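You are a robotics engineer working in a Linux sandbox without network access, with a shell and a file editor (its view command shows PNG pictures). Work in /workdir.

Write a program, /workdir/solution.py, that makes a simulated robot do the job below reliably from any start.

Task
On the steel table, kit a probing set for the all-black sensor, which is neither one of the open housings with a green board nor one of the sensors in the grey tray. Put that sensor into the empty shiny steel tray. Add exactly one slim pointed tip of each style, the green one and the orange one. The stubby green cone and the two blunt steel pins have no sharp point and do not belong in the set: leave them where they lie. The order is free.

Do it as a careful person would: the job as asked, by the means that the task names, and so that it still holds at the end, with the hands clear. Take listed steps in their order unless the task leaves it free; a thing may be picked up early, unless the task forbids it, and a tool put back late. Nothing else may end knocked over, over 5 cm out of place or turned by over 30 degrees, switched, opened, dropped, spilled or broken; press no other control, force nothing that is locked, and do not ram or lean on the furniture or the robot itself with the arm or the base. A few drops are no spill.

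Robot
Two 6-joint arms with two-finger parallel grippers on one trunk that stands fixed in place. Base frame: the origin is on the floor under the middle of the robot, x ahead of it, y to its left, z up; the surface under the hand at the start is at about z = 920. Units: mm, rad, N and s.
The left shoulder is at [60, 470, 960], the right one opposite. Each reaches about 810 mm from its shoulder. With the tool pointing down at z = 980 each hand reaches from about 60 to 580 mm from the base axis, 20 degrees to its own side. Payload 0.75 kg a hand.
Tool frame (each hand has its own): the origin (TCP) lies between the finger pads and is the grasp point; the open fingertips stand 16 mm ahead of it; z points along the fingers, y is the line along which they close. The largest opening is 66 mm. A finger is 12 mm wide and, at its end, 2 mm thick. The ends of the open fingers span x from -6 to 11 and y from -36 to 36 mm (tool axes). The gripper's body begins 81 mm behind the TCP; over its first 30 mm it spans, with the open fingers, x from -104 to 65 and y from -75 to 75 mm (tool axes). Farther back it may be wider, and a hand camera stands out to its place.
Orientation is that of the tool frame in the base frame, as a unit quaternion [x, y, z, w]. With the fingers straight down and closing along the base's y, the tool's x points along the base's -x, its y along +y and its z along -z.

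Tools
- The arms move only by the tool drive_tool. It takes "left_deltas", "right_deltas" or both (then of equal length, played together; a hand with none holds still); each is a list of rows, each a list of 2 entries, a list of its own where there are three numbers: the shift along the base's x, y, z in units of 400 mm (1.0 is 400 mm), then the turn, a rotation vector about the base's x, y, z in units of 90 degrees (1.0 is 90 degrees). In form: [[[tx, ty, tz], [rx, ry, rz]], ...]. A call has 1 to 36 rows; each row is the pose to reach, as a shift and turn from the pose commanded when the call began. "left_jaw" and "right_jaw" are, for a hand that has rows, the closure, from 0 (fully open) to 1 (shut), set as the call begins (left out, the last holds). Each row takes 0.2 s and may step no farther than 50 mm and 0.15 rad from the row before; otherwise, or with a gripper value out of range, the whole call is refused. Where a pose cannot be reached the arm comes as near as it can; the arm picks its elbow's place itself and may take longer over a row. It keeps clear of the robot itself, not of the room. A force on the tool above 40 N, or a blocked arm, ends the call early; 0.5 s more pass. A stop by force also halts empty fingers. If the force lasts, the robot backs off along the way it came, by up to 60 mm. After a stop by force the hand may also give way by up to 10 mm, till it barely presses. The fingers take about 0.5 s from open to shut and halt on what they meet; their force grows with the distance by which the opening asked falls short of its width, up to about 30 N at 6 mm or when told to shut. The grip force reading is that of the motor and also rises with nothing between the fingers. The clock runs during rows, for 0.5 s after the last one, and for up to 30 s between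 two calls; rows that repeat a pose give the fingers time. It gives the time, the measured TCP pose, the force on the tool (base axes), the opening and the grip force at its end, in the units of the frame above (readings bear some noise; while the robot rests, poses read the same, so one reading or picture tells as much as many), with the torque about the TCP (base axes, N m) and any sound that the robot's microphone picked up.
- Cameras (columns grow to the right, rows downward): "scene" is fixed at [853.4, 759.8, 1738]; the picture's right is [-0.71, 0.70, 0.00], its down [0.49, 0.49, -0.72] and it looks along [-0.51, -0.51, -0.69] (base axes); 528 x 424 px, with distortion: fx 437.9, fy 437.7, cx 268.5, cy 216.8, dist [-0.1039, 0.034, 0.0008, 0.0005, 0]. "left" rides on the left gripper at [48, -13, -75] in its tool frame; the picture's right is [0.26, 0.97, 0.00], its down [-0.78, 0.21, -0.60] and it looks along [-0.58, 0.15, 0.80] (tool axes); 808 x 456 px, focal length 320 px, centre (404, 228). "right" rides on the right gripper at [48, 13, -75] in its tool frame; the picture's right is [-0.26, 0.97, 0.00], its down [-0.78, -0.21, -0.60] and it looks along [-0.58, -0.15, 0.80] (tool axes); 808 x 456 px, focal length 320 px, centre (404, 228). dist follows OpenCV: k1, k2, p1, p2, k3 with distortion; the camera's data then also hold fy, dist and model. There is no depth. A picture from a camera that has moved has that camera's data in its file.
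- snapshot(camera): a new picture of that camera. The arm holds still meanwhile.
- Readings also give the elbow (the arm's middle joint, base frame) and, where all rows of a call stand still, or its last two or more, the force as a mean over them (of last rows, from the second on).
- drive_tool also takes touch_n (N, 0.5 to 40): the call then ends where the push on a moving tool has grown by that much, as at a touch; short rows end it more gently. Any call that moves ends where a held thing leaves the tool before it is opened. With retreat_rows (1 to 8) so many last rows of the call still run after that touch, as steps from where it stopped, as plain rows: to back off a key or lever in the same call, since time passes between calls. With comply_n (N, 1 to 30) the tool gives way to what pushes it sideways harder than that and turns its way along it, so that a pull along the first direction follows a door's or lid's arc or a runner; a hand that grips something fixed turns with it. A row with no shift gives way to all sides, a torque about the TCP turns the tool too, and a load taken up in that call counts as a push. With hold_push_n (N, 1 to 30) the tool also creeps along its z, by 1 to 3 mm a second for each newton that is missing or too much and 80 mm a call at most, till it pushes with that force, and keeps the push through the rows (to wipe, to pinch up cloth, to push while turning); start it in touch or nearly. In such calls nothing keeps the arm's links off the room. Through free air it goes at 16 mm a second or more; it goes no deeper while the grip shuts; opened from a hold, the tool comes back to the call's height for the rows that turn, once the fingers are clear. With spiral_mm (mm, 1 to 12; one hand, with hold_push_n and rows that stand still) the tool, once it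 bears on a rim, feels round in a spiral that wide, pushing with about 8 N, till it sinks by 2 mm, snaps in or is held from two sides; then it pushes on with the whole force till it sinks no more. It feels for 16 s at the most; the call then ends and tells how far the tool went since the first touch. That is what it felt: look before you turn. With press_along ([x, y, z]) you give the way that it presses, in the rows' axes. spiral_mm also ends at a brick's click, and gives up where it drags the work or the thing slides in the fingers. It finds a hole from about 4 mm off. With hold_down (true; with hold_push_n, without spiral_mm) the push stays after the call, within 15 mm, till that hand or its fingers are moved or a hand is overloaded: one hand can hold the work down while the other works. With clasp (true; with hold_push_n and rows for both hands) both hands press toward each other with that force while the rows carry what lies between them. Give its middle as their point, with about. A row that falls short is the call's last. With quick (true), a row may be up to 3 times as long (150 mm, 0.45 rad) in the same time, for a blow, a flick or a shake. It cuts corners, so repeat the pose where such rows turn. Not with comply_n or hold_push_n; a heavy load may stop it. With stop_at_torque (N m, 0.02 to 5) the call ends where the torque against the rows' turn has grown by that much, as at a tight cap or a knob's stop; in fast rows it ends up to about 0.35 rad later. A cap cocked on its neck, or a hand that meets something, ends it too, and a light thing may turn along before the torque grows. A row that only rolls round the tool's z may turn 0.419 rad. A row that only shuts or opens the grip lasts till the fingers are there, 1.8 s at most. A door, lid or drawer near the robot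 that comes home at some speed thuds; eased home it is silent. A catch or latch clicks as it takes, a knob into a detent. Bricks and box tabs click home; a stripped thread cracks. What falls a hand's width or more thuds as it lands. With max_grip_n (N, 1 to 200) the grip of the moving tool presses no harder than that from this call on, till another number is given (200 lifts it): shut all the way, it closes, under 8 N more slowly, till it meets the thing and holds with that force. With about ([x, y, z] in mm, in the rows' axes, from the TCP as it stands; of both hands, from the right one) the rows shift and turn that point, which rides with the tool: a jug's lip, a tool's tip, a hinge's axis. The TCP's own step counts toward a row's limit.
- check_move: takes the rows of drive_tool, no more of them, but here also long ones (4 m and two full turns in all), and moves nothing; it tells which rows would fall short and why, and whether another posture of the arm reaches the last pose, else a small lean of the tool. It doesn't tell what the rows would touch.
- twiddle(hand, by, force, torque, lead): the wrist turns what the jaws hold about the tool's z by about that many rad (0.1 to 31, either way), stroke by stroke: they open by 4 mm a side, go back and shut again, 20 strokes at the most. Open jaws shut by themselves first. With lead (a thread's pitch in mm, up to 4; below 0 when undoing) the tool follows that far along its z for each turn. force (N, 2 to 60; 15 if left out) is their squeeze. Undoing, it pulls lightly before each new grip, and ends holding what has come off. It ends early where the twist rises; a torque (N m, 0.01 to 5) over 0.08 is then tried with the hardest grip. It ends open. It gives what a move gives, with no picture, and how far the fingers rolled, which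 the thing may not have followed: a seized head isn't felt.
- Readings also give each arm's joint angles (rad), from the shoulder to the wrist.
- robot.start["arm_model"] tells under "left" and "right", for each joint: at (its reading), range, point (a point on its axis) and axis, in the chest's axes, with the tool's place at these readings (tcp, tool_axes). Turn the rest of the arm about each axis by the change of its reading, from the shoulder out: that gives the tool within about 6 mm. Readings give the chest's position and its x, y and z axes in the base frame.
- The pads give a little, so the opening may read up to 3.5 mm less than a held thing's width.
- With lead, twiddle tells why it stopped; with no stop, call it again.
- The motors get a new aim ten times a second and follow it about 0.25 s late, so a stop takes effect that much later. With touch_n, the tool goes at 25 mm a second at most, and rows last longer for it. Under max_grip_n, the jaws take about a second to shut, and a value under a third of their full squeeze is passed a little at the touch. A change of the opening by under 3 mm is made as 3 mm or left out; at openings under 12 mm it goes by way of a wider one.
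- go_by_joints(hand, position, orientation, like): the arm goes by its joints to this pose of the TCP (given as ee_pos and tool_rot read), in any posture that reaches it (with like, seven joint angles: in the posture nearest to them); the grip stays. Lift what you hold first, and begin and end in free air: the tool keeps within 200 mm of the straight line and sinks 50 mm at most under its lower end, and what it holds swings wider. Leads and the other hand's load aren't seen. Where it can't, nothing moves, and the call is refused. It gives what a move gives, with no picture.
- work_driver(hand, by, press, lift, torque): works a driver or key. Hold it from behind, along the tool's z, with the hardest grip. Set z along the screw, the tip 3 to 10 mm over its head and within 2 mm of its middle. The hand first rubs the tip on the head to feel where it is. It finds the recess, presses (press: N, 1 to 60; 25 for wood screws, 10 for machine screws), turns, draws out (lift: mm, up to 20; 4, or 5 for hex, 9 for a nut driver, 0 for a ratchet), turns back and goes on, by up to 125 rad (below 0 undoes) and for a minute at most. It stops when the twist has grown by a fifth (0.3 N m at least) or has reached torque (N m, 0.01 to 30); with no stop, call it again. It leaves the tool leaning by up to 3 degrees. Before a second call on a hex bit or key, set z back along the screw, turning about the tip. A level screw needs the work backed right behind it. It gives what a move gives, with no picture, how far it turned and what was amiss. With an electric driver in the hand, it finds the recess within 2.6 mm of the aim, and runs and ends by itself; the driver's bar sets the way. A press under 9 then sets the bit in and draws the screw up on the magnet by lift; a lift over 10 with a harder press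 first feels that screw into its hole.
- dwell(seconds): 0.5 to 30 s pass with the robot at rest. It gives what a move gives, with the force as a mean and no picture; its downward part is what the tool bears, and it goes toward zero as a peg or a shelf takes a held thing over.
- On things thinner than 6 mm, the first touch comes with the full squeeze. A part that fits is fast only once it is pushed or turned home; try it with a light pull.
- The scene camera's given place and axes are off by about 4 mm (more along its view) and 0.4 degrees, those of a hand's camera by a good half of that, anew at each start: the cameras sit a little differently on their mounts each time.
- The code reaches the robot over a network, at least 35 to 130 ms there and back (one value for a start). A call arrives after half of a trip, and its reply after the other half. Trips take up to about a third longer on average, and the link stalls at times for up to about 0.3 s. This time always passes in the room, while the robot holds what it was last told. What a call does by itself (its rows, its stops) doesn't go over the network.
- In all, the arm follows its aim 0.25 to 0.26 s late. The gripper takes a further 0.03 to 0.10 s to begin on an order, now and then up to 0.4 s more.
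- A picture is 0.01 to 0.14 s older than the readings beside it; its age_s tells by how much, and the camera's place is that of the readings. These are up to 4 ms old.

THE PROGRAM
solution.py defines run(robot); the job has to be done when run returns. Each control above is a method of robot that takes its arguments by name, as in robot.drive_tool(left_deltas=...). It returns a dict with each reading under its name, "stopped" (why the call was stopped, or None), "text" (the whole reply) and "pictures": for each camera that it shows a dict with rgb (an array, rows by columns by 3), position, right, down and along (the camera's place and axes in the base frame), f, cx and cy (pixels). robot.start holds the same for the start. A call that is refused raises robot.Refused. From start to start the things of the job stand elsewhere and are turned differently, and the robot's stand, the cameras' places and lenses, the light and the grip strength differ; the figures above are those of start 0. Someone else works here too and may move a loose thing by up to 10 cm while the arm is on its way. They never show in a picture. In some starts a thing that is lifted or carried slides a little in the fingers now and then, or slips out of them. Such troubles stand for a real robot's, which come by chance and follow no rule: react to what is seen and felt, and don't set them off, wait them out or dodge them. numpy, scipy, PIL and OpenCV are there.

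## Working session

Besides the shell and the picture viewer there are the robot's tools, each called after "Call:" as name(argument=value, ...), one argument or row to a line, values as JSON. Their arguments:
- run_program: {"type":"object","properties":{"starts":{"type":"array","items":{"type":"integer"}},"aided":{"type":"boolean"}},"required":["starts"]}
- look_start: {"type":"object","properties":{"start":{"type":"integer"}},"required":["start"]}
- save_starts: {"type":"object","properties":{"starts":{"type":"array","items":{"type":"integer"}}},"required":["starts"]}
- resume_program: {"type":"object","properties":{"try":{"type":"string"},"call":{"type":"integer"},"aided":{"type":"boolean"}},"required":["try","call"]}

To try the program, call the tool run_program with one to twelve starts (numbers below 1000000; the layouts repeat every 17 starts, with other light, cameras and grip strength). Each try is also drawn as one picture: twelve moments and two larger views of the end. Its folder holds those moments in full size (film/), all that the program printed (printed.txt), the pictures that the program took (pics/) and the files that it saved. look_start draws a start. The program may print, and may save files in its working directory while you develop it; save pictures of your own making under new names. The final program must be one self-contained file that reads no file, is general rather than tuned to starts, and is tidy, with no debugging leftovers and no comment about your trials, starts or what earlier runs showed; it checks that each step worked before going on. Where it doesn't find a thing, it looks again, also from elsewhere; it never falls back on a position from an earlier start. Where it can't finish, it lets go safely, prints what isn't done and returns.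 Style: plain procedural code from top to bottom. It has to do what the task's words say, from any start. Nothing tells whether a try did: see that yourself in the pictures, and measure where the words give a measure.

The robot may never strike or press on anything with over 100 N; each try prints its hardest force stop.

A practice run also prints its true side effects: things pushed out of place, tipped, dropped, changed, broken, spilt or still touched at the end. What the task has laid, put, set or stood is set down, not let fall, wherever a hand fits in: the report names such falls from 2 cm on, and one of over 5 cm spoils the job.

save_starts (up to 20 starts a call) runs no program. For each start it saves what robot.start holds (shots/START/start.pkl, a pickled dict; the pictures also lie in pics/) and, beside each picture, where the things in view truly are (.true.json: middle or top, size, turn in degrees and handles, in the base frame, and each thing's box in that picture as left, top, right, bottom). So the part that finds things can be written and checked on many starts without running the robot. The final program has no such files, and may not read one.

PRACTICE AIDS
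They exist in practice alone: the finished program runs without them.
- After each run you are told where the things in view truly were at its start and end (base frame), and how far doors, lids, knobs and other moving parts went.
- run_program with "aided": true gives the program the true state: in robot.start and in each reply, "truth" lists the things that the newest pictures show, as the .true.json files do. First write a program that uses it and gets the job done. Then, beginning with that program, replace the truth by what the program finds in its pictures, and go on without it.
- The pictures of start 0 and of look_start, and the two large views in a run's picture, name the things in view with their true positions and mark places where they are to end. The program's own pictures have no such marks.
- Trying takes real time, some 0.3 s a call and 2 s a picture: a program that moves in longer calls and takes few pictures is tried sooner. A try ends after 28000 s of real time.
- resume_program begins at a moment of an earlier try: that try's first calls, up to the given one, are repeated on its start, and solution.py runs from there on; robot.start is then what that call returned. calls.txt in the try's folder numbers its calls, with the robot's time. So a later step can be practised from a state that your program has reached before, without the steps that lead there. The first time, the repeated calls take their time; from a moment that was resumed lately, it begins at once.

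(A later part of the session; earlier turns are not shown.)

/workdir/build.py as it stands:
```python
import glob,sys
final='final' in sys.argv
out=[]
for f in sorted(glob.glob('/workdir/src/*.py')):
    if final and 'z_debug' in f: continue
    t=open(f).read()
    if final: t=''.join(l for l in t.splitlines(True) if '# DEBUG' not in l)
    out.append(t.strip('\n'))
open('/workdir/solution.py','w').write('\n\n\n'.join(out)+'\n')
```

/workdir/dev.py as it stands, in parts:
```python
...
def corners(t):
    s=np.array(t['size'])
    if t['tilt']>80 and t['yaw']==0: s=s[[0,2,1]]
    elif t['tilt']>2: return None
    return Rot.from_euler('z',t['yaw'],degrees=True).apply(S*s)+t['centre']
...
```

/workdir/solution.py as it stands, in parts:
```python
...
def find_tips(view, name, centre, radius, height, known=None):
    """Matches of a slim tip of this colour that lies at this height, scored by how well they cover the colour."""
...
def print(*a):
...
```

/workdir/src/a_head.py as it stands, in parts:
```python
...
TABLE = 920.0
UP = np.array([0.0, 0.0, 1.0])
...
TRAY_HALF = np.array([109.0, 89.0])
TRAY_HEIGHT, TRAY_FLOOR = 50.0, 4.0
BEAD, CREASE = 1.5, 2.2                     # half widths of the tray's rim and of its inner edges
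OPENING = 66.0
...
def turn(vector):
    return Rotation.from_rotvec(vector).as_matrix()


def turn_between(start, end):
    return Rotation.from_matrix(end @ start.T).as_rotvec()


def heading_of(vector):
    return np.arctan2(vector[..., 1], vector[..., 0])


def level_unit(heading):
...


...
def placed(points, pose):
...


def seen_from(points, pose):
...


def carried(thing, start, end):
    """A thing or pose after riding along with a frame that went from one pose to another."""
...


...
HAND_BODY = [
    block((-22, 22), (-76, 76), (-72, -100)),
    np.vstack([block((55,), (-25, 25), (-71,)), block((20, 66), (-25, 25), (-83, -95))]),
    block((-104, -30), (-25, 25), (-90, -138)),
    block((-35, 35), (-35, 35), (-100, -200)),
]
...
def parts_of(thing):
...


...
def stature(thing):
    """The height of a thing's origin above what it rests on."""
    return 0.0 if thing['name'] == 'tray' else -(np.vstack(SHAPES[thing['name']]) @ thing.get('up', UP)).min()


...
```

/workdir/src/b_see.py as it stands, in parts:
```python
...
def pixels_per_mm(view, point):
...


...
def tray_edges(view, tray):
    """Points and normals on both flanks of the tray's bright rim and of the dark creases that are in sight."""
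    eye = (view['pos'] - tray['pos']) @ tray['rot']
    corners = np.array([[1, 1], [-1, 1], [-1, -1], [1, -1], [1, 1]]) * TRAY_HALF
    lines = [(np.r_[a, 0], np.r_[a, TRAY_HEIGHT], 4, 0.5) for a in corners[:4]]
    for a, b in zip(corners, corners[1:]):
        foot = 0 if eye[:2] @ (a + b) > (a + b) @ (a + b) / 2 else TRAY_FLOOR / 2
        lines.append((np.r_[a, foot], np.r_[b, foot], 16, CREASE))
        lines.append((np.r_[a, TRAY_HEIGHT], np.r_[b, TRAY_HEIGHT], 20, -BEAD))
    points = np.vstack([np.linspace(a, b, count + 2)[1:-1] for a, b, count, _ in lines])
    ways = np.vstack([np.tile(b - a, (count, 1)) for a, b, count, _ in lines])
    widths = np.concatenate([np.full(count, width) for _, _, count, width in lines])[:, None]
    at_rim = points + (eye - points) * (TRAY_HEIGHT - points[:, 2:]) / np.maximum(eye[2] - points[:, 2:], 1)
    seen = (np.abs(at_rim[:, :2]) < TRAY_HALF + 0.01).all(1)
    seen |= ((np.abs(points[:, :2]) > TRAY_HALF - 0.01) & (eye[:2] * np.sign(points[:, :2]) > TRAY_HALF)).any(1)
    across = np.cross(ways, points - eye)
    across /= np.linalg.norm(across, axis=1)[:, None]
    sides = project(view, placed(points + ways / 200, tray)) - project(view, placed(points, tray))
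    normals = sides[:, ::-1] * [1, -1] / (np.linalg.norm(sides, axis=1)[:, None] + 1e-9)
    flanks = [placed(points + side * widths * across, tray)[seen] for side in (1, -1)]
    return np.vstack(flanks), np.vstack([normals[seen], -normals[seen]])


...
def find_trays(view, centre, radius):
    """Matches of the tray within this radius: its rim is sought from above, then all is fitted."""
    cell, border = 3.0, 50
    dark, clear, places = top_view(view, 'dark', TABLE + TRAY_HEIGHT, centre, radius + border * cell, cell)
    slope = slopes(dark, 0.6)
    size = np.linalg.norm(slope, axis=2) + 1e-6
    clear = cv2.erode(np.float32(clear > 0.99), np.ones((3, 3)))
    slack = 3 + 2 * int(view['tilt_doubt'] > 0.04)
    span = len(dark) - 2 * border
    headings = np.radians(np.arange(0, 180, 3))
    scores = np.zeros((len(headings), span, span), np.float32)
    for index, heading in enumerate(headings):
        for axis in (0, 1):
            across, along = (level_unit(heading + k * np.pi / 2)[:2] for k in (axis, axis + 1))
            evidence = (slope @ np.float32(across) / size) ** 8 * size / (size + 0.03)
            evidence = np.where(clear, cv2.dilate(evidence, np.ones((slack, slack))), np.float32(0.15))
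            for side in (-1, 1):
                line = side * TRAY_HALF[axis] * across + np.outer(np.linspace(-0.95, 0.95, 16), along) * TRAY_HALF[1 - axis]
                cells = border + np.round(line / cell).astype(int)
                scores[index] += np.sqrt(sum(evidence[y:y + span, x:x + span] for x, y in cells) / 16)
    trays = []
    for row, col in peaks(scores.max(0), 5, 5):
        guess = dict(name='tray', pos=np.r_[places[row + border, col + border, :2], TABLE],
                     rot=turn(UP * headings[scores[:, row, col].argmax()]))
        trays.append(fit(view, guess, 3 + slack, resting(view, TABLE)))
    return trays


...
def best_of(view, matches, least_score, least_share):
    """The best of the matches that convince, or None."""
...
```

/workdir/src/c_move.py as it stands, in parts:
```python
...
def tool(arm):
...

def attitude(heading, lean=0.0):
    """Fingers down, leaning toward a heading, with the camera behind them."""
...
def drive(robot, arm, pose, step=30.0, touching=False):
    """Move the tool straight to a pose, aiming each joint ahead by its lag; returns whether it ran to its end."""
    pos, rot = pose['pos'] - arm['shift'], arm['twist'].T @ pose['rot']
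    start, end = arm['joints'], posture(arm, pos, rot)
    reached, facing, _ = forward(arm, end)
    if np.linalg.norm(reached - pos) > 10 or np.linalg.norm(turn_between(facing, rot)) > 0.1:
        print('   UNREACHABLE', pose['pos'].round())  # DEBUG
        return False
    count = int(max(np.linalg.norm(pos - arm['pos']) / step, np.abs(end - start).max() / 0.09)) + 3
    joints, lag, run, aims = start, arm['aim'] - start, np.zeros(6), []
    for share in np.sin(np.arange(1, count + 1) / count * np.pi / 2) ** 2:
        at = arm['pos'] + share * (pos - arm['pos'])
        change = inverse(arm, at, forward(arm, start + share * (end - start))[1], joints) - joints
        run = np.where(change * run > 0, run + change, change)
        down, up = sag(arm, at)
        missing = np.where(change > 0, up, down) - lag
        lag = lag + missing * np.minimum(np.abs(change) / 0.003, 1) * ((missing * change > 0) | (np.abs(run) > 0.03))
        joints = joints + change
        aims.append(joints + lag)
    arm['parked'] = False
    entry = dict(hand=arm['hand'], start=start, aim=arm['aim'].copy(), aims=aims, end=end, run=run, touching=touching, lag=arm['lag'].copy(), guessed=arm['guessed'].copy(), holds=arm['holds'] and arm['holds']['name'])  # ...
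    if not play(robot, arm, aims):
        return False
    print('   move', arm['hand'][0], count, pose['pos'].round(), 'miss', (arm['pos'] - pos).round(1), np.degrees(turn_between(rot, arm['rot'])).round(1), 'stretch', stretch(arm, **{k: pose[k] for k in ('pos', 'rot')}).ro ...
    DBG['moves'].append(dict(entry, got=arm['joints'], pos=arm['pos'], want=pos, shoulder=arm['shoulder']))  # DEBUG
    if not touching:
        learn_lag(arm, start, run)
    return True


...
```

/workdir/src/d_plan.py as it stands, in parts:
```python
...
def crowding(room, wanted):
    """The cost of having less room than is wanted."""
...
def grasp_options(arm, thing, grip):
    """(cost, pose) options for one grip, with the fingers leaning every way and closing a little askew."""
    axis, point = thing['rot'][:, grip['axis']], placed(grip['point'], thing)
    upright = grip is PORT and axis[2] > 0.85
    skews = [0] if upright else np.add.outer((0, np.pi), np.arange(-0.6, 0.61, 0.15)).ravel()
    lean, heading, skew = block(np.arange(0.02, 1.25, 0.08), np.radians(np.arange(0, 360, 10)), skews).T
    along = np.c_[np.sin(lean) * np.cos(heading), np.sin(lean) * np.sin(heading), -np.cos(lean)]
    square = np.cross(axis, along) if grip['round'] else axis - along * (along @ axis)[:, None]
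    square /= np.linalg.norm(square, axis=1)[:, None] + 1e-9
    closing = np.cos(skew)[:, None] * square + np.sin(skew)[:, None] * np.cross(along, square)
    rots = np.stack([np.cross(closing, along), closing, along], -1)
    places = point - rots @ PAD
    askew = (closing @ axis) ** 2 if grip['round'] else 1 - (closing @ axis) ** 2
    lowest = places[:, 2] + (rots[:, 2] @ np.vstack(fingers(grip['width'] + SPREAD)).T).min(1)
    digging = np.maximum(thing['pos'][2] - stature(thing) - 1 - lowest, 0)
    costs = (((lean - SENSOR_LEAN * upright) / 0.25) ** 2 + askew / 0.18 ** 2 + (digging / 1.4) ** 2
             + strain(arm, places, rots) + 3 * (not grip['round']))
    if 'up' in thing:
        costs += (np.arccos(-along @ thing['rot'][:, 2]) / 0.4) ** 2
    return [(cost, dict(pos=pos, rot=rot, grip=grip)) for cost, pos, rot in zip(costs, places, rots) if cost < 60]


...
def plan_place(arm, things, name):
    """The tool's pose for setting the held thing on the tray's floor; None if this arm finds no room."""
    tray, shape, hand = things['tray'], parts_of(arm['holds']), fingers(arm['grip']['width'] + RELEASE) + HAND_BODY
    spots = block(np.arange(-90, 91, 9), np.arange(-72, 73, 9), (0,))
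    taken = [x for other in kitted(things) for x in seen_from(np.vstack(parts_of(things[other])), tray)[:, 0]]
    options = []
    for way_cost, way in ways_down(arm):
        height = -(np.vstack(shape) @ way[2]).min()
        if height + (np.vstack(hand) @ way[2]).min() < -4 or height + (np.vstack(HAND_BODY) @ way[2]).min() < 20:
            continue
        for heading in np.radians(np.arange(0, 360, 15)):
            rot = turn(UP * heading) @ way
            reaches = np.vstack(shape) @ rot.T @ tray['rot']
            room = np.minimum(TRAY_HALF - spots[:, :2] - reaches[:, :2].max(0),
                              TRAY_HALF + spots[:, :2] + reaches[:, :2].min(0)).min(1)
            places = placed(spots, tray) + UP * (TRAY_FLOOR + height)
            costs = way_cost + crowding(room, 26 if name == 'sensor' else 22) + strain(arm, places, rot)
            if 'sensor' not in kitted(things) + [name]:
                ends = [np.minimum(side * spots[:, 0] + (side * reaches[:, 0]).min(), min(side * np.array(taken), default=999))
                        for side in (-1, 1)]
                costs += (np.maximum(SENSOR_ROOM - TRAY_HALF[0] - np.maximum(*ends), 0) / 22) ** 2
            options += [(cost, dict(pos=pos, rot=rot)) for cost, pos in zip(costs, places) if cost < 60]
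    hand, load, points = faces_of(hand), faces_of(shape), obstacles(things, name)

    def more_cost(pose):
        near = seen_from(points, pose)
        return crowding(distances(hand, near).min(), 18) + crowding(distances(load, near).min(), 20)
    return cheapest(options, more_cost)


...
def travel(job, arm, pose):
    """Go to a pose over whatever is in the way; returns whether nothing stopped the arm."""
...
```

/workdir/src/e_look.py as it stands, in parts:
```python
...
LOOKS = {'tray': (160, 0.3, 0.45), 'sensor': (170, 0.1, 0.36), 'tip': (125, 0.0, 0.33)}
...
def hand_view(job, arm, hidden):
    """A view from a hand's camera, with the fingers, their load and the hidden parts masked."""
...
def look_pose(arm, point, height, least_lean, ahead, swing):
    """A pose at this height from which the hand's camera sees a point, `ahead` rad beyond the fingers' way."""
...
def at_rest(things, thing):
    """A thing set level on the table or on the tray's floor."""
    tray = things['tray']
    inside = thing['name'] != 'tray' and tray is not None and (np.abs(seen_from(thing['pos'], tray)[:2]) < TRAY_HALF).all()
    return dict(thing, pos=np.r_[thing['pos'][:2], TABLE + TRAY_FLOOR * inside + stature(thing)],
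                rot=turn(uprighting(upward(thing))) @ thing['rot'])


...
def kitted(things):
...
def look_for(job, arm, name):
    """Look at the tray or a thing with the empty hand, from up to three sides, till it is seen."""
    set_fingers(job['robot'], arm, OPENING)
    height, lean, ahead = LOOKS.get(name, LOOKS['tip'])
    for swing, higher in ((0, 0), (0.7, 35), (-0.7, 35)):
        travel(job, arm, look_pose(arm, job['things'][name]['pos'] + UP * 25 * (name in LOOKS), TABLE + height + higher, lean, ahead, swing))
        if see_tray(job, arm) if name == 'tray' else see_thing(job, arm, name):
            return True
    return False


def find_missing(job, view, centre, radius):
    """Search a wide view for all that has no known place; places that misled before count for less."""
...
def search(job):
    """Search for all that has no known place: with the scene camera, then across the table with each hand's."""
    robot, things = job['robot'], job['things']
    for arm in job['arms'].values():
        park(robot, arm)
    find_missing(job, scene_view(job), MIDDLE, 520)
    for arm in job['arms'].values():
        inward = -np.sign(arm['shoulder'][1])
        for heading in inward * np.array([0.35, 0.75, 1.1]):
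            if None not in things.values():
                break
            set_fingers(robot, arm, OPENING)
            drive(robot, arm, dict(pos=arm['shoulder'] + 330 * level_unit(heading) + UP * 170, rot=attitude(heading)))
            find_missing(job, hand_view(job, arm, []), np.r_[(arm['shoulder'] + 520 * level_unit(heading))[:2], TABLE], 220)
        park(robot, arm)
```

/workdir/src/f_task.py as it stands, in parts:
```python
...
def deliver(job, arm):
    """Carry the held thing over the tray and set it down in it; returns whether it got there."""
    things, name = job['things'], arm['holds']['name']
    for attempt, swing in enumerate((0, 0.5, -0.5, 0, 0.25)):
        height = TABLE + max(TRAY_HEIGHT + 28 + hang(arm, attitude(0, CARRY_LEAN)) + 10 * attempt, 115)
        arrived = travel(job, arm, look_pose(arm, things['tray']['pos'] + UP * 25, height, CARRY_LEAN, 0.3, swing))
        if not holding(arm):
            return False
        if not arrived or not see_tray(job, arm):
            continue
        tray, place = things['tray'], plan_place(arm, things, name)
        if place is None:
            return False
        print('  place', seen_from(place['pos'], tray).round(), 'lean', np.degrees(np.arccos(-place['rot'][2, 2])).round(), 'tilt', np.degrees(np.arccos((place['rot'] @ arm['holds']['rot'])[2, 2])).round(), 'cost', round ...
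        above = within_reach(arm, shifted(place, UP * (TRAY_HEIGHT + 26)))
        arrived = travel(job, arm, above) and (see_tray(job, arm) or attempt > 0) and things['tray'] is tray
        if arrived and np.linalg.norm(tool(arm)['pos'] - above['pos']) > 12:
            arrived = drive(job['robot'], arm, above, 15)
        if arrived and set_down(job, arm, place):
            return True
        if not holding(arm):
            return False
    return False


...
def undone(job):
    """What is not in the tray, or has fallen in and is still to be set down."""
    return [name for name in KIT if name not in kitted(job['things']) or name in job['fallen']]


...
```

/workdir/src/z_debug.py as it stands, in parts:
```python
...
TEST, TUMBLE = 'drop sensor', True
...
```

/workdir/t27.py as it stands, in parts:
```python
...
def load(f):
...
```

```bash
cd /workdir && mkdir -p old/v15 && cp src/*.py old/v15/ && grep -n "^TEST" src/z_debug.py && sed -n '/TEST drop/,$p' runs/015_start1010/log.txt | grep -v "force\|twist" | cut -c1-150 | head -70
```

```text
23:TEST, TUMBLE = 'drop sensor', True
TEST drop sensor offset -4 [488.  85. 920.]
   move l 4 [ 504.  122. 1070.] miss [-0.2  0.5 -2.7] [ 0.   0.1 -0.1] stretch 560.0 gap 60.4
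  let go 0.0 [ 503.  123. 1071.]
   move l 5 [ 504.  124. 1116.] miss [0.6 0.7 0.8] [ 0.3 -0.2  0.6] stretch 578.0 gap 30.0
   move l 22 [ 426.  107. 1090.] miss [-0.7 -1.4  3.6] [-0.4 -0.1  0.2] stretch 564.0 gap 66.0
  look 24 t=143 left sensor: NONE 0.17/1.00/1.30 0.16/1.00/1.30 0.15/1.00/1.30
   move l 13 [ 341.   54. 1125.] miss [-0.7  0.8  6.5] [-0.8 -0.2  0.2] stretch 571.0 gap 66.0
  look 25 t=155 left sensor: NONE 0.15/0.99/1.30 0.15/0.99/1.30 0.14/0.99/1.30
   move l 24 [ 460.  193. 1125.] miss [-2.3 -0.3  6. ] [-0.3 -0.2 -0.1] stretch 563.0 gap 66.0
  look 26 t=170 left sensor: NONE 0.20/1.00/1.30 0.20/1.00/1.30 0.18/1.00/1.30
=== kit sensor 2
   move l 13 [ 330.  470. 1110.] miss [-2.4 -0.5 -0.9] [0.1 0.5 0. ] stretch 440.0 gap 66.0
  look 27 t=185 wide sensor: [357.4  86.4 983.1] yaw -36 tilt 145.1 score 0.60 share 1.00
   move l 15 [ 345.  100. 1090.] miss [-1.1 -1.  -0.3] [-0.1  0.6 -0. ] stretch 553.0 gap 66.0
  look 28 t=219 left sensor: [330.7  86.5 956.8] yaw 120 tilt 89.1 score 0.69 share 0.82 moved [-26.7   0.1 -26.9]
  grasp [388. 117. 968.] lean 24.0 cost 11.4 [ 0  0 59] 2
   move l 16 [ 388.  118. 1052.] miss [ 0.7 -0.3 -0.5] [-0.   0.3  0.1] stretch 572.0 gap 66.0
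  look 29 t=236 left sensor: [325.5  88.2 957.9] yaw 116 tilt 90.3 score 0.64 share 0.95 moved [-5.3  1.7 -3. ]
   move l 8 [383. 122. 968.] miss [ 1.6 -1.  -2.3] [-0.2 -0.2  0.6] stretch 526.0 gap 43.2
  look 30 t=239 left sensor: [325.9  88.5 961.7] yaw 118 tilt 89.0 score 0.63 share 0.37 moved [ 0.8 -4.5  0.8]
  off at grasp [ 3.4 -3.  -1.9] True
   move l 3 [384. 118. 968.] miss [-0.6  1.6 -1. ] [-0.1  0.1  0.2] stretch 530.0 gap 43.2
  look 31 t=240 left sensor: [326.3  88.  962.5] yaw 119 tilt 88.9 score 0.61 share 0.39 moved [ 0.4 -0.5  1.6]
  off at grasp [ 1.2 -1.8 -2.5] True
  gripped sensor 16.8 [ 3.5 -1.4  5.9]
   move l 8 [ 383.  119. 1075.] miss [ 0.2 -0.1 -2. ] [0.  0.1 0.2] stretch 575.0 gap 16.8
   move l 16 [ 310.   39. 1075.] miss [-0.5  0.   2. ] [-0.1  0.1 -0.1] stretch 441.0 gap 16.8
  look 32 t=250 left tray: [393.1 -85.4 916.5] yaw 0 tilt 2.1 score 0.65 share 0.26 moved [-4.   3.9 -3.5]
  place [36. -9. 76.] lean 53.0 tilt 11.0 cost 0.2
   move l 11 [ 433.  -97. 1072.] miss [ 0.6  2.1 -2.2] [0.3 0.5 0.2] stretch 562.0 gap 16.8
  look 33 t=254 left tray: NONE 0.23/0.10/0.00 0.23/0.09/0.00 0.17/0.24/0.00
   move l 17 [ 245.  -12. 1085.] miss [-0.6 -0.1 -1.6] [ 0.3  0.3 -0.2] stretch 496.0 gap 16.8
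  look 34 t=258 left tray: [401.3 -90.3 925. ] yaw 0 tilt 0.9 score 0.61 share 0.29 moved [ 4.1 -1.   5. ]
  place [36. -9. 76.] lean 53.0 tilt 11.0 cost 0.2
   move l 18 [ 433.  -97. 1072.] miss [ 0.6 -1.4  1.7] [-0.3 -0.1  0.1] stretch 561.0 gap 16.8
  look 35 t=263 left tray: NONE 0.16/0.20/0.00 0.14/0.15/0.00 0.13/0.15/0.00
   move l 9 [433. -97. 993.] miss [ 0.2 -0.2  1.8] [-0.2 -0.1  0.2] stretch 535.0 gap 16.8
   move l 3 [433. -97. 989.] miss [ 0.3 -0.4  3.8] [-0.6 -0.2  0.1] stretch 534.0 gap 16.8
   move l 3 [433. -97. 984.] miss [ 0.6 -1.2  8.3] [-0.9 -0.5  0.1] stretch 533.0 gap 16.8
  set down at [ 0.6 -1.2 -3.7] 12 16.8
TURNED sensor [434. -99. 992.]
  let go 16.8 [434. -99. 992.]
   move l 5 [ 433. -100. 1037.] miss [-0.4  1.   3.5] [ 0.4 -0.2 -0.1] stretch 547.0 gap 30.8
   move l 4 [ 433.  -99. 1063.] miss [-0.2  0.6 -0.8] [ 0.2  0.  -0.1] stretch 555.0 gap 66.0
   move l 10 [ 379.  -24. 1090.] miss [-0.1 -1.8  0.4] [-0.2 -0.2 -0.1] stretch 569.0 gap 66.0
  look 36 t=279 left sensor: [441.4 -89.1 921. ] yaw 82 tilt 0.7 score 0.65 share 0.96 moved [ 10.8   2.7 -43.9]
=== kit sensor 3
   move l 19 [ 330.  470. 1110.] miss [-1.8 -1.6 -0.9] [-0.3 -0.1 -0.1] stretch 435.0 gap 66.0
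   move r 14 [ 396. -122. 1090.] miss [-1.1  0.5  3.2] [ 0.  -0.2  0. ] stretch 564.0 gap 65.6
  look 37 t=287 right sensor: [449.5 -94.7 914.2] yaw 81 tilt 3.4 score 0.62 share 1.00 moved [ 9.9 -4.4 -9.8]
  grasp [446. -85. 991.] lean 33.0 cost 0.0 [ 0  0 59] 2
   move r 12 [ 395. -128. 1039.] miss [-0.7  0.3  2.4] [ 0.4 -0.  -0.1] stretch 450.0 gap 65.6
  look 38 t=304 right sensor: [444.7 -86.9 925.2] yaw 81 tilt 0.7 score 0.53 share 0.81 moved [-2.3 -2.6  1.2]
   move r 8 [444. -89. 991.] miss [ 0.7 -0.9  1.5] [ 0.1  0.2 -0.3] stretch 481.0 gap 43.6
  look 39 t=316 right sensor: NONE 0.53/0.51/0.73 0.47/0.51/0.73 0.46/0.52/0.73
  grasp [444. -89. 991.] lean 33.0 cost 0.0 [ 0  0 59] 2
   move r 7 [ 392. -131. 1039.] miss [-1.1 -0.5  0.4] [ 0.3  0.1 -0.4] stretch 446.0 gap 43.6
  look 40 t=318 right sensor: [445.4 -87.9 924.3] yaw 80 tilt 0.2 score 0.49 share 0.96 moved [0.2 0.3 0.3]
   move r 8 [444. -89. 991.] miss [ 0.7 -1.3  0.8] [-0.  -0.2 -0.1] stretch 482.0 gap 43.6
  look 41 t=331 right sensor: NONE 0.50/0.52/0.72 0.48/0.52/0.72 0.48/0.51/0.72
  off at grasp [0.3 1.5 0.8] False
  gripped sensor 17.2 [3.9 1.7 8.8]
   move r 6 [ 445.  -90. 1071.] miss [-0.9 -0.8 -2.5] [-0.4  0.5  0.1] stretch 519.0 gap 17.2
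   move r 11 [ 292. -196. 1072.] miss [-0.7  0.5  0.6] [0.2 0.  0.1] stretch 354.0 gap 17.2
  look 42 t=338 right tray: NONE 0.53/0.24/0.00 0.53/0.24/0.00 0.53/0.24/0.00
   move r 16 [ 351. -248. 1082.] miss [-0.9 -1.2  0.3] [-0.3 -0.1  0. ] stretch 391.0 gap 17.2
  look 43 t=342 right tray: [375.8 -72.6 926.9] yaw 3 tilt 2.1 score 0.71 share 0.34 moved [-21.3  16.7   6.9]
  place [27.  9. 73.] lean 33.0 tilt 0.0 cost 0.0
   move r 13 [ 424.  -80. 1069.] miss [ 1.2  0.1 -0.3] [-0.   0.1  0.2] stretch 508.0 gap 17.2
  look 44 t=346 right tray: NONE 0.66/0.08/0.00 0.66/0.08/0.00 0.66/0.08/0.00
```

View /workdir/runs/015_start1010/film.png

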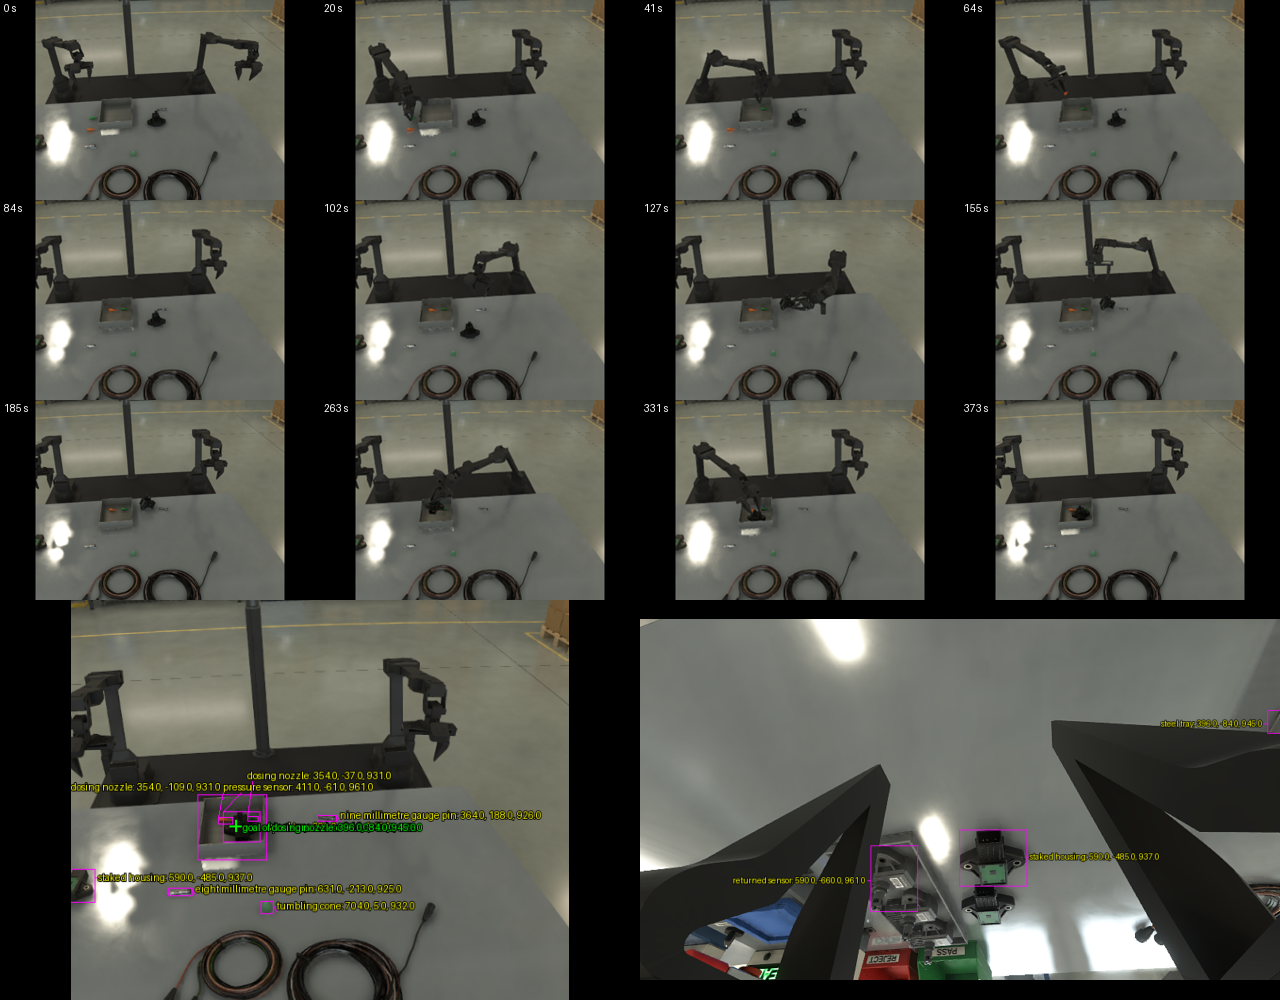

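```bash
cd /workdir && cat > t29.py <<'E'
import sys,glob,pickle,json,re,numpy as np
import solution as S
from t27 import load
rows=[];true=[]
for run in sorted(glob.glob('runs/013_*')+glob.glob('runs/015_*')):
    s=int(run.split('start')[1])%17
    T=json.load(open(f'shots/{s}/pics/000_scene.true.json'))['things']
    cone=[x for x in T if x['name']=='tumbling cone']
    if not cone: continue
    c=np.array(cone[0]['centre'],float)
    for f in sorted(glob.glob(run+'/look*.pkl')):
        d=pickle.load(open(f,'rb'))
        if d['found'] and d['found']['name']=='green tip': true.append((d['found']['score'],d['tool'] is not None))
        v,d=load(f)
        ms=[m for m in S.find_tips(v,'green tip',c,45,928.) if m['share']>=.5]
        if ms:
            m=max(ms,key=lambda m:m['score']);rows.append((round(m['score'],2),round(m['share'],2),round(np.linalg.norm(v['pos']-c)),f[5:]))
rows.sort(reverse=True)
print(len(rows));[print(r) for r in rows[:8]]
print('near',[r for r in rows if r[2]<280][:6])
t=np.array(true);print('true hand',np.sort(t[t[:,1]>0,0])[:8].round(2),'true scene',np.sort(t[t[:,1]==0,0])[:8].round(2))
E
time python t29.py
```

```text
260
(np.float64(0.72), np.float64(0.65), 442, '013_start35/look28.pkl')
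(np.float64(0.7), np.float64(1.0), 309, '015_start1014/look13.pkl')
(np.float64(0.69), np.float64(0.56), 413, '013_start41/look15.pkl')
(np.float64(0.68), np.float64(1.0), 483, '015_start1010/look06.pkl')
(np.float64(0.68), np.float64(1.0), 477, '015_start1010/look17.pkl')
(np.float64(0.67), np.float64(1.0), 435, '013_start40/look06.pkl')
(np.float64(0.67), np.float64(1.0), 293, '015_start1014/look14.pkl')
(np.float64(0.67), np.float64(0.84), 326, '015_start1015/look39.pkl')
near [(np.float64(0.64), np.float64(1.0), 235, '013_start40/look24.pkl'), (np.float64(0.64), np.float64(0.79), 244, '013_start39/look21.pkl'), (np.float64(0.63), np.float64(1.0), 278, '013_start31/look15.pkl'), (np.float64(0.62), np.float64(1.0), 253, '013_start31/look16.pkl'), (np.float64(0.62), np.float64(1.0), 236, '013_start40/look23.pkl'), (np.float64(0.6), np.float64(0.84), 204, '013_start32/look22.pkl')]
true hand [0.84 0.87 0.87 0.92 0.92 0.94 0.95 0.96] true scene [0.7  0.74 0.76 0.76 0.78 0.78 0.79 0.8 ]
real	0m34.341s
user	0m33.550s
sys	0m0.768s
```

```bash
cd /workdir && for f in src/[a-f]_*.py; do awk -v f=$f 'length>120 && !/# DEBUG/ {print f":"NR": "$0}' $f; done; python build.py final; python - <<'E'
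import ast,collections
t=open('/workdir/solution.py').read();tree=ast.parse(t)
use=collections.Counter(n.id for n in ast.walk(tree) if isinstance(n,ast.Name) and isinstance(n.ctx,ast.Load))
for n in tree.body:
    names=[n.name] if isinstance(n,ast.FunctionDef) else [x.id for tg in n.targets for x in ast.walk(tg) if isinstance(x,ast.Name)] if isinstance(n,ast.Assign) else []
    for x in names:
        if not use[x]: print('unused',x)
    if isinstance(n,ast.FunctionDef):
        st={x.id for x in ast.walk(n) if isinstance(x,ast.Name) and isinstance(x.ctx,ast.Store)}|{a.arg for a in n.args.args}
        ld={x.id for x in ast.walk(n) if isinstance(x,ast.Name) and isinstance(x.ctx,ast.Load)}
        if st-ld-{'_'}: print(n.name,st-ld-{'_'})
print(len(t.splitlines()))
E
```

```text
src/b_see.py:49:                 dist=np.array(picture.get('dist', np.zeros(5)), float), tilt_doubt=tilt_doubt, height_doubt=height_doubt)
src/b_see.py:97:     free = np.flatnonzero(np.all([(beyond @ outward.T - (pixels * outward).sum(1)).max(1) > 0 for _, pixels, _, outward in hulls], 0))
src/b_see.py:242:     field = cv2.GaussianBlur(np.dstack([field.real, field.imag]), (0, 0), 0.8 * pitch * pixels_per_mm(view, guesses[0]['pos']))
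src/b_see.py:285:                 line = side * TRAY_HALF[axis] * across + np.outer(np.linspace(-0.95, 0.95, 16), along) * TRAY_HALF[1 - axis]
src/b_see.py:314:             guesses.append(dict(name='sensor', rot=rot, pos=spot + sight * (height - spot[2]) / sight[2] - rot @ middle))
src/b_see.py:316:     return [dict(sensor, up=sensor['rot'][2], score=0.95 * sensor['score']) for sensor in sensors if sensor['rot'][2, 2] < 0.98]
src/b_see.py:369:     return max(good, key=lambda match: match['score'] * min(1, 0.5 + match['share']) * match.get('credit', 1), default=None)
src/c_move.py:47:     home = dict(pos=np.array(model['tcp']) + chest, rot=Rotation.from_matrix(np.transpose(model['tool_axes'])).as_matrix())
src/c_move.py:61:     arm['pos'], arm['rot'] = np.array(reply[hand + '_ee_pos']), Rotation.from_quat(reply[hand + '_tool_rot']).as_matrix()
src/d_plan.py:96:         return crowding(room[0], 14) + crowding(room[1], 7) + crowding(placed(np.vstack(HAND_BODY), pose)[:, 2].min() - TABLE, 35)
src/d_plan.py:105:         return [(np.sum(((1 - share) * righting / 0.4) ** 2), turn(share * righting) @ rot) for share in np.linspace(0, 1, 9)]
src/d_plan.py:128:                 ends = [np.minimum(side * spots[:, 0] + (side * reaches[:, 0]).min(), min(side * np.array(taken), default=999))
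src/e_look.py:21:     camera = dict(pos=np.array(picture['position']), rot=np.array([picture['right'], picture['down'], picture['along']]).T)
src/e_look.py:57:     inside = thing['name'] != 'tray' and tray is not None and (np.abs(seen_from(thing['pos'], tray)[:2]) < TRAY_HALF).all()
src/e_look.py:93:     tray = best_of(view, matches, 0.53, 0.12 if arm['aligned'] else 0.4) or best_of(view, matches, 0.7, 0.07 if arm['aligned'] else 0.3)
src/e_look.py:148:         travel(job, arm, look_pose(arm, job['things'][name]['pos'] + UP * 25 * (name in LOOKS), TABLE + height + higher, lean, ahead, swing))
src/e_look.py:166:             match['credit'] = 0.7 ** sum(np.linalg.norm((match['pos'] - place)[:2]) < 40 for place in job['misled'][name])
src/e_look.py:186:             find_missing(job, hand_view(job, arm, []), np.r_[(arm['shoulder'] + 520 * level_unit(heading))[:2], TABLE], 220)
src/f_task.py:14:     if np.linalg.norm(now['pos'] - before['pos']) < slack and np.linalg.norm(turn_between(before['rot'], now['rot'])) < 0.25:
src/f_task.py:53:         near = np.linalg.norm(grasp['pos'] - hand['pos']) < 25 and np.linalg.norm(turn_between(hand['rot'], start['rot'])) < 0.3
src/f_task.py:83:     arm.update(holds=dict(thing, pos=seen_from(thing['pos'], pose), rot=pose['rot'].T @ thing['rot']), grip=grip, source=pose)
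src/f_task.py:151:     arm, other = sorted(job['arms'].values(), key=lambda arm: np.linalg.norm(job['things'][name]['pos'] - arm['shoulder']))
1235
```

```bash
cd /workdir && python - <<'E'
def sub(p,old,new):
    t=open(p).read();assert t.count(old)==1,(p,old,t.count(old));open(p,'w').write(t.replace(old,new))
A,B,C,D,E,F,Z=('src/%s.py'%n for n in ('a_head','b_see','c_move','d_plan','e_look','f_task','z_debug'))
sub(A,'''def heading_of(vector):''','''def angle_between(start, end):
    return np.linalg.norm(turn_between(start, end))


def heading_of(vector):''')
sub(A,'''    return 0.0 if thing['name'] == 'tray' else''','''    return 0.0 if thing['name'] == 'tray' else''')
sub(A,'''TRAY_HEIGHT, TRAY_FLOOR = 50.0, 4.0
''','''TRAY_CORNERS = TRAY_HALF * [[1, 1], [-1, 1], [-1, -1], [1, -1], [1, 1]]
TRAY_HEIGHT, TRAY_FLOOR = 50.0, 4.0
''')
sub(B,'''    corners = np.array([[1, 1], [-1, 1], [-1, -1], [1, -1], [1, 1]]) * TRAY_HALF
    lines = [(np.r_[a, 0], np.r_[a, TRAY_HEIGHT], 4, 0.5) for a in corners[:4]]
    for a, b in zip(corners, corners[1:]):
''','''    lines = [(np.r_[a, 0], np.r_[a, TRAY_HEIGHT], 4, 0.5) for a in TRAY_CORNERS[:4]]
    for a, b in zip(TRAY_CORNERS, TRAY_CORNERS[1:]):
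''')
sub(D,'''    corners = np.array([[1, 1], [-1, 1], [-1, -1], [1, -1], [1, 1]]) * TRAY_HALF
    rim = np.vstack([np.linspace(a, b, 30) for a, b in zip(corners, corners[1:])])
''','''    rim = np.vstack([np.linspace(a, b, 30) for a, b in zip(TRAY_CORNERS, TRAY_CORNERS[1:])])
''')
sub(B,'''np.zeros(5)), float), tilt_doubt=tilt_doubt, height_doubt=height_doubt)''','''np.zeros(5)), float),
                tilt_doubt=tilt_doubt, height_doubt=height_doubt)''')
sub(B,'''    free = np.flatnonzero(np.all([(beyond @ outward.T - (pixels * outward).sum(1)).max(1) > 0 for _, pixels, _, outward in hulls], 0))
''','''    outside = [(beyond @ outward.T - (pixels * outward).sum(1)).max(1) > 0 for _, pixels, _, outward in hulls]
    free = np.flatnonzero(np.all(outside, 0))
''')
sub(B,'''    field = cv2.GaussianBlur(np.dstack([field.real, field.imag]), (0, 0), 0.8 * pitch * pixels_per_mm(view, guesses[0]['pos']))
''','''    blur = 0.8 * pitch * pixels_per_mm(view, guesses[0]['pos'])
    field = cv2.GaussianBlur(np.dstack([field.real, field.imag]), (0, 0), blur)
''')
sub(B,'''            for side in (-1, 1):
                line = side * TRAY_HALF[axis] * across + np.outer(np.linspace(-0.95, 0.95, 16), along) * TRAY_HALF[1 - axis]
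                cells = border + np.round(line / cell).astype(int)
''','''            line = np.outer(np.linspace(-0.95, 0.95, 16), along) * TRAY_HALF[1 - axis]
            for side in (-1, 1):
                cells = border + np.round((line + side * TRAY_HALF[axis] * across) / cell).astype(int)
''')
sub(B,'''            guesses.append(dict(name='sensor', rot=rot, pos=spot + sight * (height - spot[2]) / sight[2] - rot @ middle))
''','''            pos = spot + sight * (height - spot[2]) / sight[2] - rot @ middle
            guesses.append(dict(name='sensor', rot=rot, pos=pos))
''')
sub(B,'''    return [dict(sensor, up=sensor['rot'][2], score=0.95 * sensor['score']) for sensor in sensors if sensor['rot'][2, 2] < 0.98]''',
'''    return [dict(sensor, up=sensor['rot'][2], score=0.95 * sensor['score'])
            for sensor in sensors if sensor['rot'][2, 2] < 0.98]''')
sub(B,'''    return max(good, key=lambda match: match['score'] * min(1, 0.5 + match['share']) * match.get('credit', 1), default=None)''',
'''    merits = [match['score'] * min(1, 0.5 + match['share']) * match.get('credit', 1) for match in good]
    return good[np.argmax(merits)] if good else None''')
sub(C,'''    home = dict(pos=np.array(model['tcp']) + chest, rot=Rotation''','''    home = dict(pos=model['tcp'] + chest, rot=Rotation''')
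sub(C,'''    arm['pos'], arm['rot'] = np.array(reply[hand + '_ee_pos']), Rotation.from_quat(reply[hand + '_tool_rot']).as_matrix()
''','''    arm['pos'] = np.array(reply[hand + '_ee_pos'])
    arm['rot'] = Rotation.from_quat(reply[hand + '_tool_rot']).as_matrix()
''')
sub(C,"np.linalg.norm(turn_between(facing, rot)) > 0.1","angle_between(facing, rot) > 0.1")
sub(D,'''        return crowding(room[0], 14) + crowding(room[1], 7) + crowding(placed(np.vstack(HAND_BODY), pose)[:, 2].min() - TABLE, 35)
''','''        below = placed(np.vstack(HAND_BODY), pose)[:, 2].min() - TABLE
        return crowding(room[0], 14) + crowding(room[1], 7) + crowding(below, 35)
''')
sub(D,'''        return [(np.sum(((1 - share) * righting / 0.4) ** 2), turn(share * righting) @ rot) for share in np.linspace(0, 1, 9)]
''','''        return [(np.sum(((1 - share) * righting / 0.4) ** 2), turn(share * righting) @ rot)
                for share in np.linspace(0, 1, 9)]
''')
sub(D,'''                ends = [np.minimum(side * spots[:, 0] + (side * reaches[:, 0]).min(), min(side * np.array(taken), default=999))
                        for side in (-1, 1)]
''','''                ends = [np.minimum(side * spots[:, 0] + (side * reaches[:, 0]).min(), (side * taken).min(initial=999))
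                        for side in (-1, 1)]
''')
sub(D,'''    taken = [x for other in kitted(things) for x in seen_from(np.vstack(parts_of(things[other])), tray)[:, 0]]
''','''    taken = np.array([x for other in kitted(things) for x in seen_from(np.vstack(parts_of(things[other])), tray)[:, 0]])
''')
sub(E,'''    camera = dict(pos=np.array(picture['position']), rot=np.array([picture['right'], picture['down'], picture['along']]).T)
    camera = carried(camera, arm, tool(arm))
    picture = dict(picture, position=camera['pos'], **dict(zip(('right', 'down', 'along'), camera['rot'].T)))
''','''    axes = ('right', 'down', 'along')
    camera = dict(pos=np.array(picture['position']), rot=np.transpose([picture[axis] for axis in axes]))
    camera = carried(camera, arm, tool(arm))
    picture = dict(picture, position=camera['pos'], **dict(zip(axes, camera['rot'].T)))
''')
sub(E,'''    tray = things['tray']
    inside = thing['name'] != 'tray' and tray is not None and (np.abs(seen_from(thing['pos'], tray)[:2]) < TRAY_HALF).all()
''','''    tray = None if thing['name'] == 'tray' else things['tray']
    inside = tray is not None and (np.abs(seen_from(thing['pos'], tray)[:2]) < TRAY_HALF).all()
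''')
sub(E,'''    tray = best_of(view, matches, 0.53, 0.12 if arm['aligned'] else 0.4) or best_of(view, matches, 0.7, 0.07 if arm['aligned'] else 0.3)
''','''    shares = (0.12, 0.07) if arm['aligned'] else (0.4, 0.3)
    tray = best_of(view, matches, 0.53, shares[0]) or best_of(view, matches, 0.7, shares[1])
''')
sub(E,'''    for swing, higher in ((0, 0), (0.7, 35), (-0.7, 35)):
        travel(job, arm, look_pose(arm, job['things'][name]['pos'] + UP * 25 * (name in LOOKS), TABLE + height + higher, lean, ahead, swing))
''','''    point = job['things'][name]['pos'] + UP * 25 * (name in LOOKS)
    for swing, higher in ((0, 0), (0.7, 35), (-0.7, 35)):
        travel(job, arm, look_pose(arm, point, TABLE + height + higher, lean, ahead, swing))
''')
sub(E,'''            match['credit'] = 0.7 ** sum(np.linalg.norm((match['pos'] - place)[:2]) < 40 for place in job['misled'][name])
''','''            apart = [np.linalg.norm((match['pos'] - place)[:2]) for place in job['misled'][name]]
            match['credit'] = 0.7 ** np.count_nonzero(np.less(apart, 40))
''')
sub(E,'''            drive(robot, arm, dict(pos=arm['shoulder'] + 330 * level_unit(heading) + UP * 170, rot=attitude(heading)))
            find_missing(job, hand_view(job, arm, []), np.r_[(arm['shoulder'] + 520 * level_unit(heading))[:2], TABLE], 220)
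''','''            foot, outward = np.r_[arm['shoulder'][:2], TABLE], level_unit(heading)
            drive(robot, arm, dict(pos=foot + 330 * outward + 210 * UP, rot=attitude(heading)))
            find_missing(job, hand_view(job, arm, []), foot + 520 * outward, 220)
''')
sub(F,"np.linalg.norm(turn_between(before['rot'], now['rot']))","angle_between(before['rot'], now['rot'])")
sub(F,"np.linalg.norm(turn_between(hand['rot'], start['rot']))","angle_between(hand['rot'], start['rot'])")
sub(F,'''    arm.update(holds=dict(thing, pos=seen_from(thing['pos'], pose), rot=pose['rot'].T @ thing['rot']), grip=grip, source=pose)
''','''    held = dict(thing, pos=seen_from(thing['pos'], pose), rot=pose['rot'].T @ thing['rot'])
    arm.update(holds=held, grip=grip, source=pose)
''')
sub(F,'''    arm, other = sorted(job['arms'].values(), key=lambda arm: np.linalg.norm(job['things'][name]['pos'] - arm['shoulder']))
''','''    pos = job['things'][name]['pos']
    arm, other = sorted(job['arms'].values(), key=lambda arm: np.linalg.norm(pos - arm['shoulder']))
''')
sub(F,'''"""What is not in the tray, or has fallen in and is still to be set down."""''','''"""What is not in the tray, or has fallen or toppled into it and is still to be set down."""''')
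sub(F,"np.arccos((place['rot'] @ arm['holds']['rot'])[2, 2])","np.arccos(np.clip((place['rot'] @ arm['holds']['rot'])[2, 2], -1, 1))")
sub(D,"np.arccos(-along @ thing['rot'][:, 2])","np.arccos(np.clip(-along @ thing['rot'][:, 2], -1, 1))")
sub(Z,"TEST, TUMBLE = 'drop sensor', True","TEST, TUMBLE = 'drop orange', False")
E
for f in src/[a-f]_*.py; do awk -v f=$f 'length>120 && !/# DEBUG/ {print f":"NR": "$0}' $f; done; python build.py && python t28.py 1 1 | tail -2 && python t25.py 0 orange 2 | grep "|"
```

```text
16 |out 127 w20 l38 -> 32 l57 
nograsp 0.0 noplace 0.0 <55 0.7647058823529411 last plan s 0.13301634788513184
 2 | r d590 c8 l10 cz-0.18 sk0 p0
 6 | r d602 c8 l19 cz0.08 sk8 p0
 7 | r d584 c23 l33 cz0.03 sk-30 p0
 8 | r d659 c10 l38 cz0.04 sk14 p0 | r d629 c12 l33 cz0.04 sk22 p1
12 | r d662 c26 l38 cz-0.13 sk30 p1
13 | r d724 c18 l47 cz0.05 sk-12 p2
```

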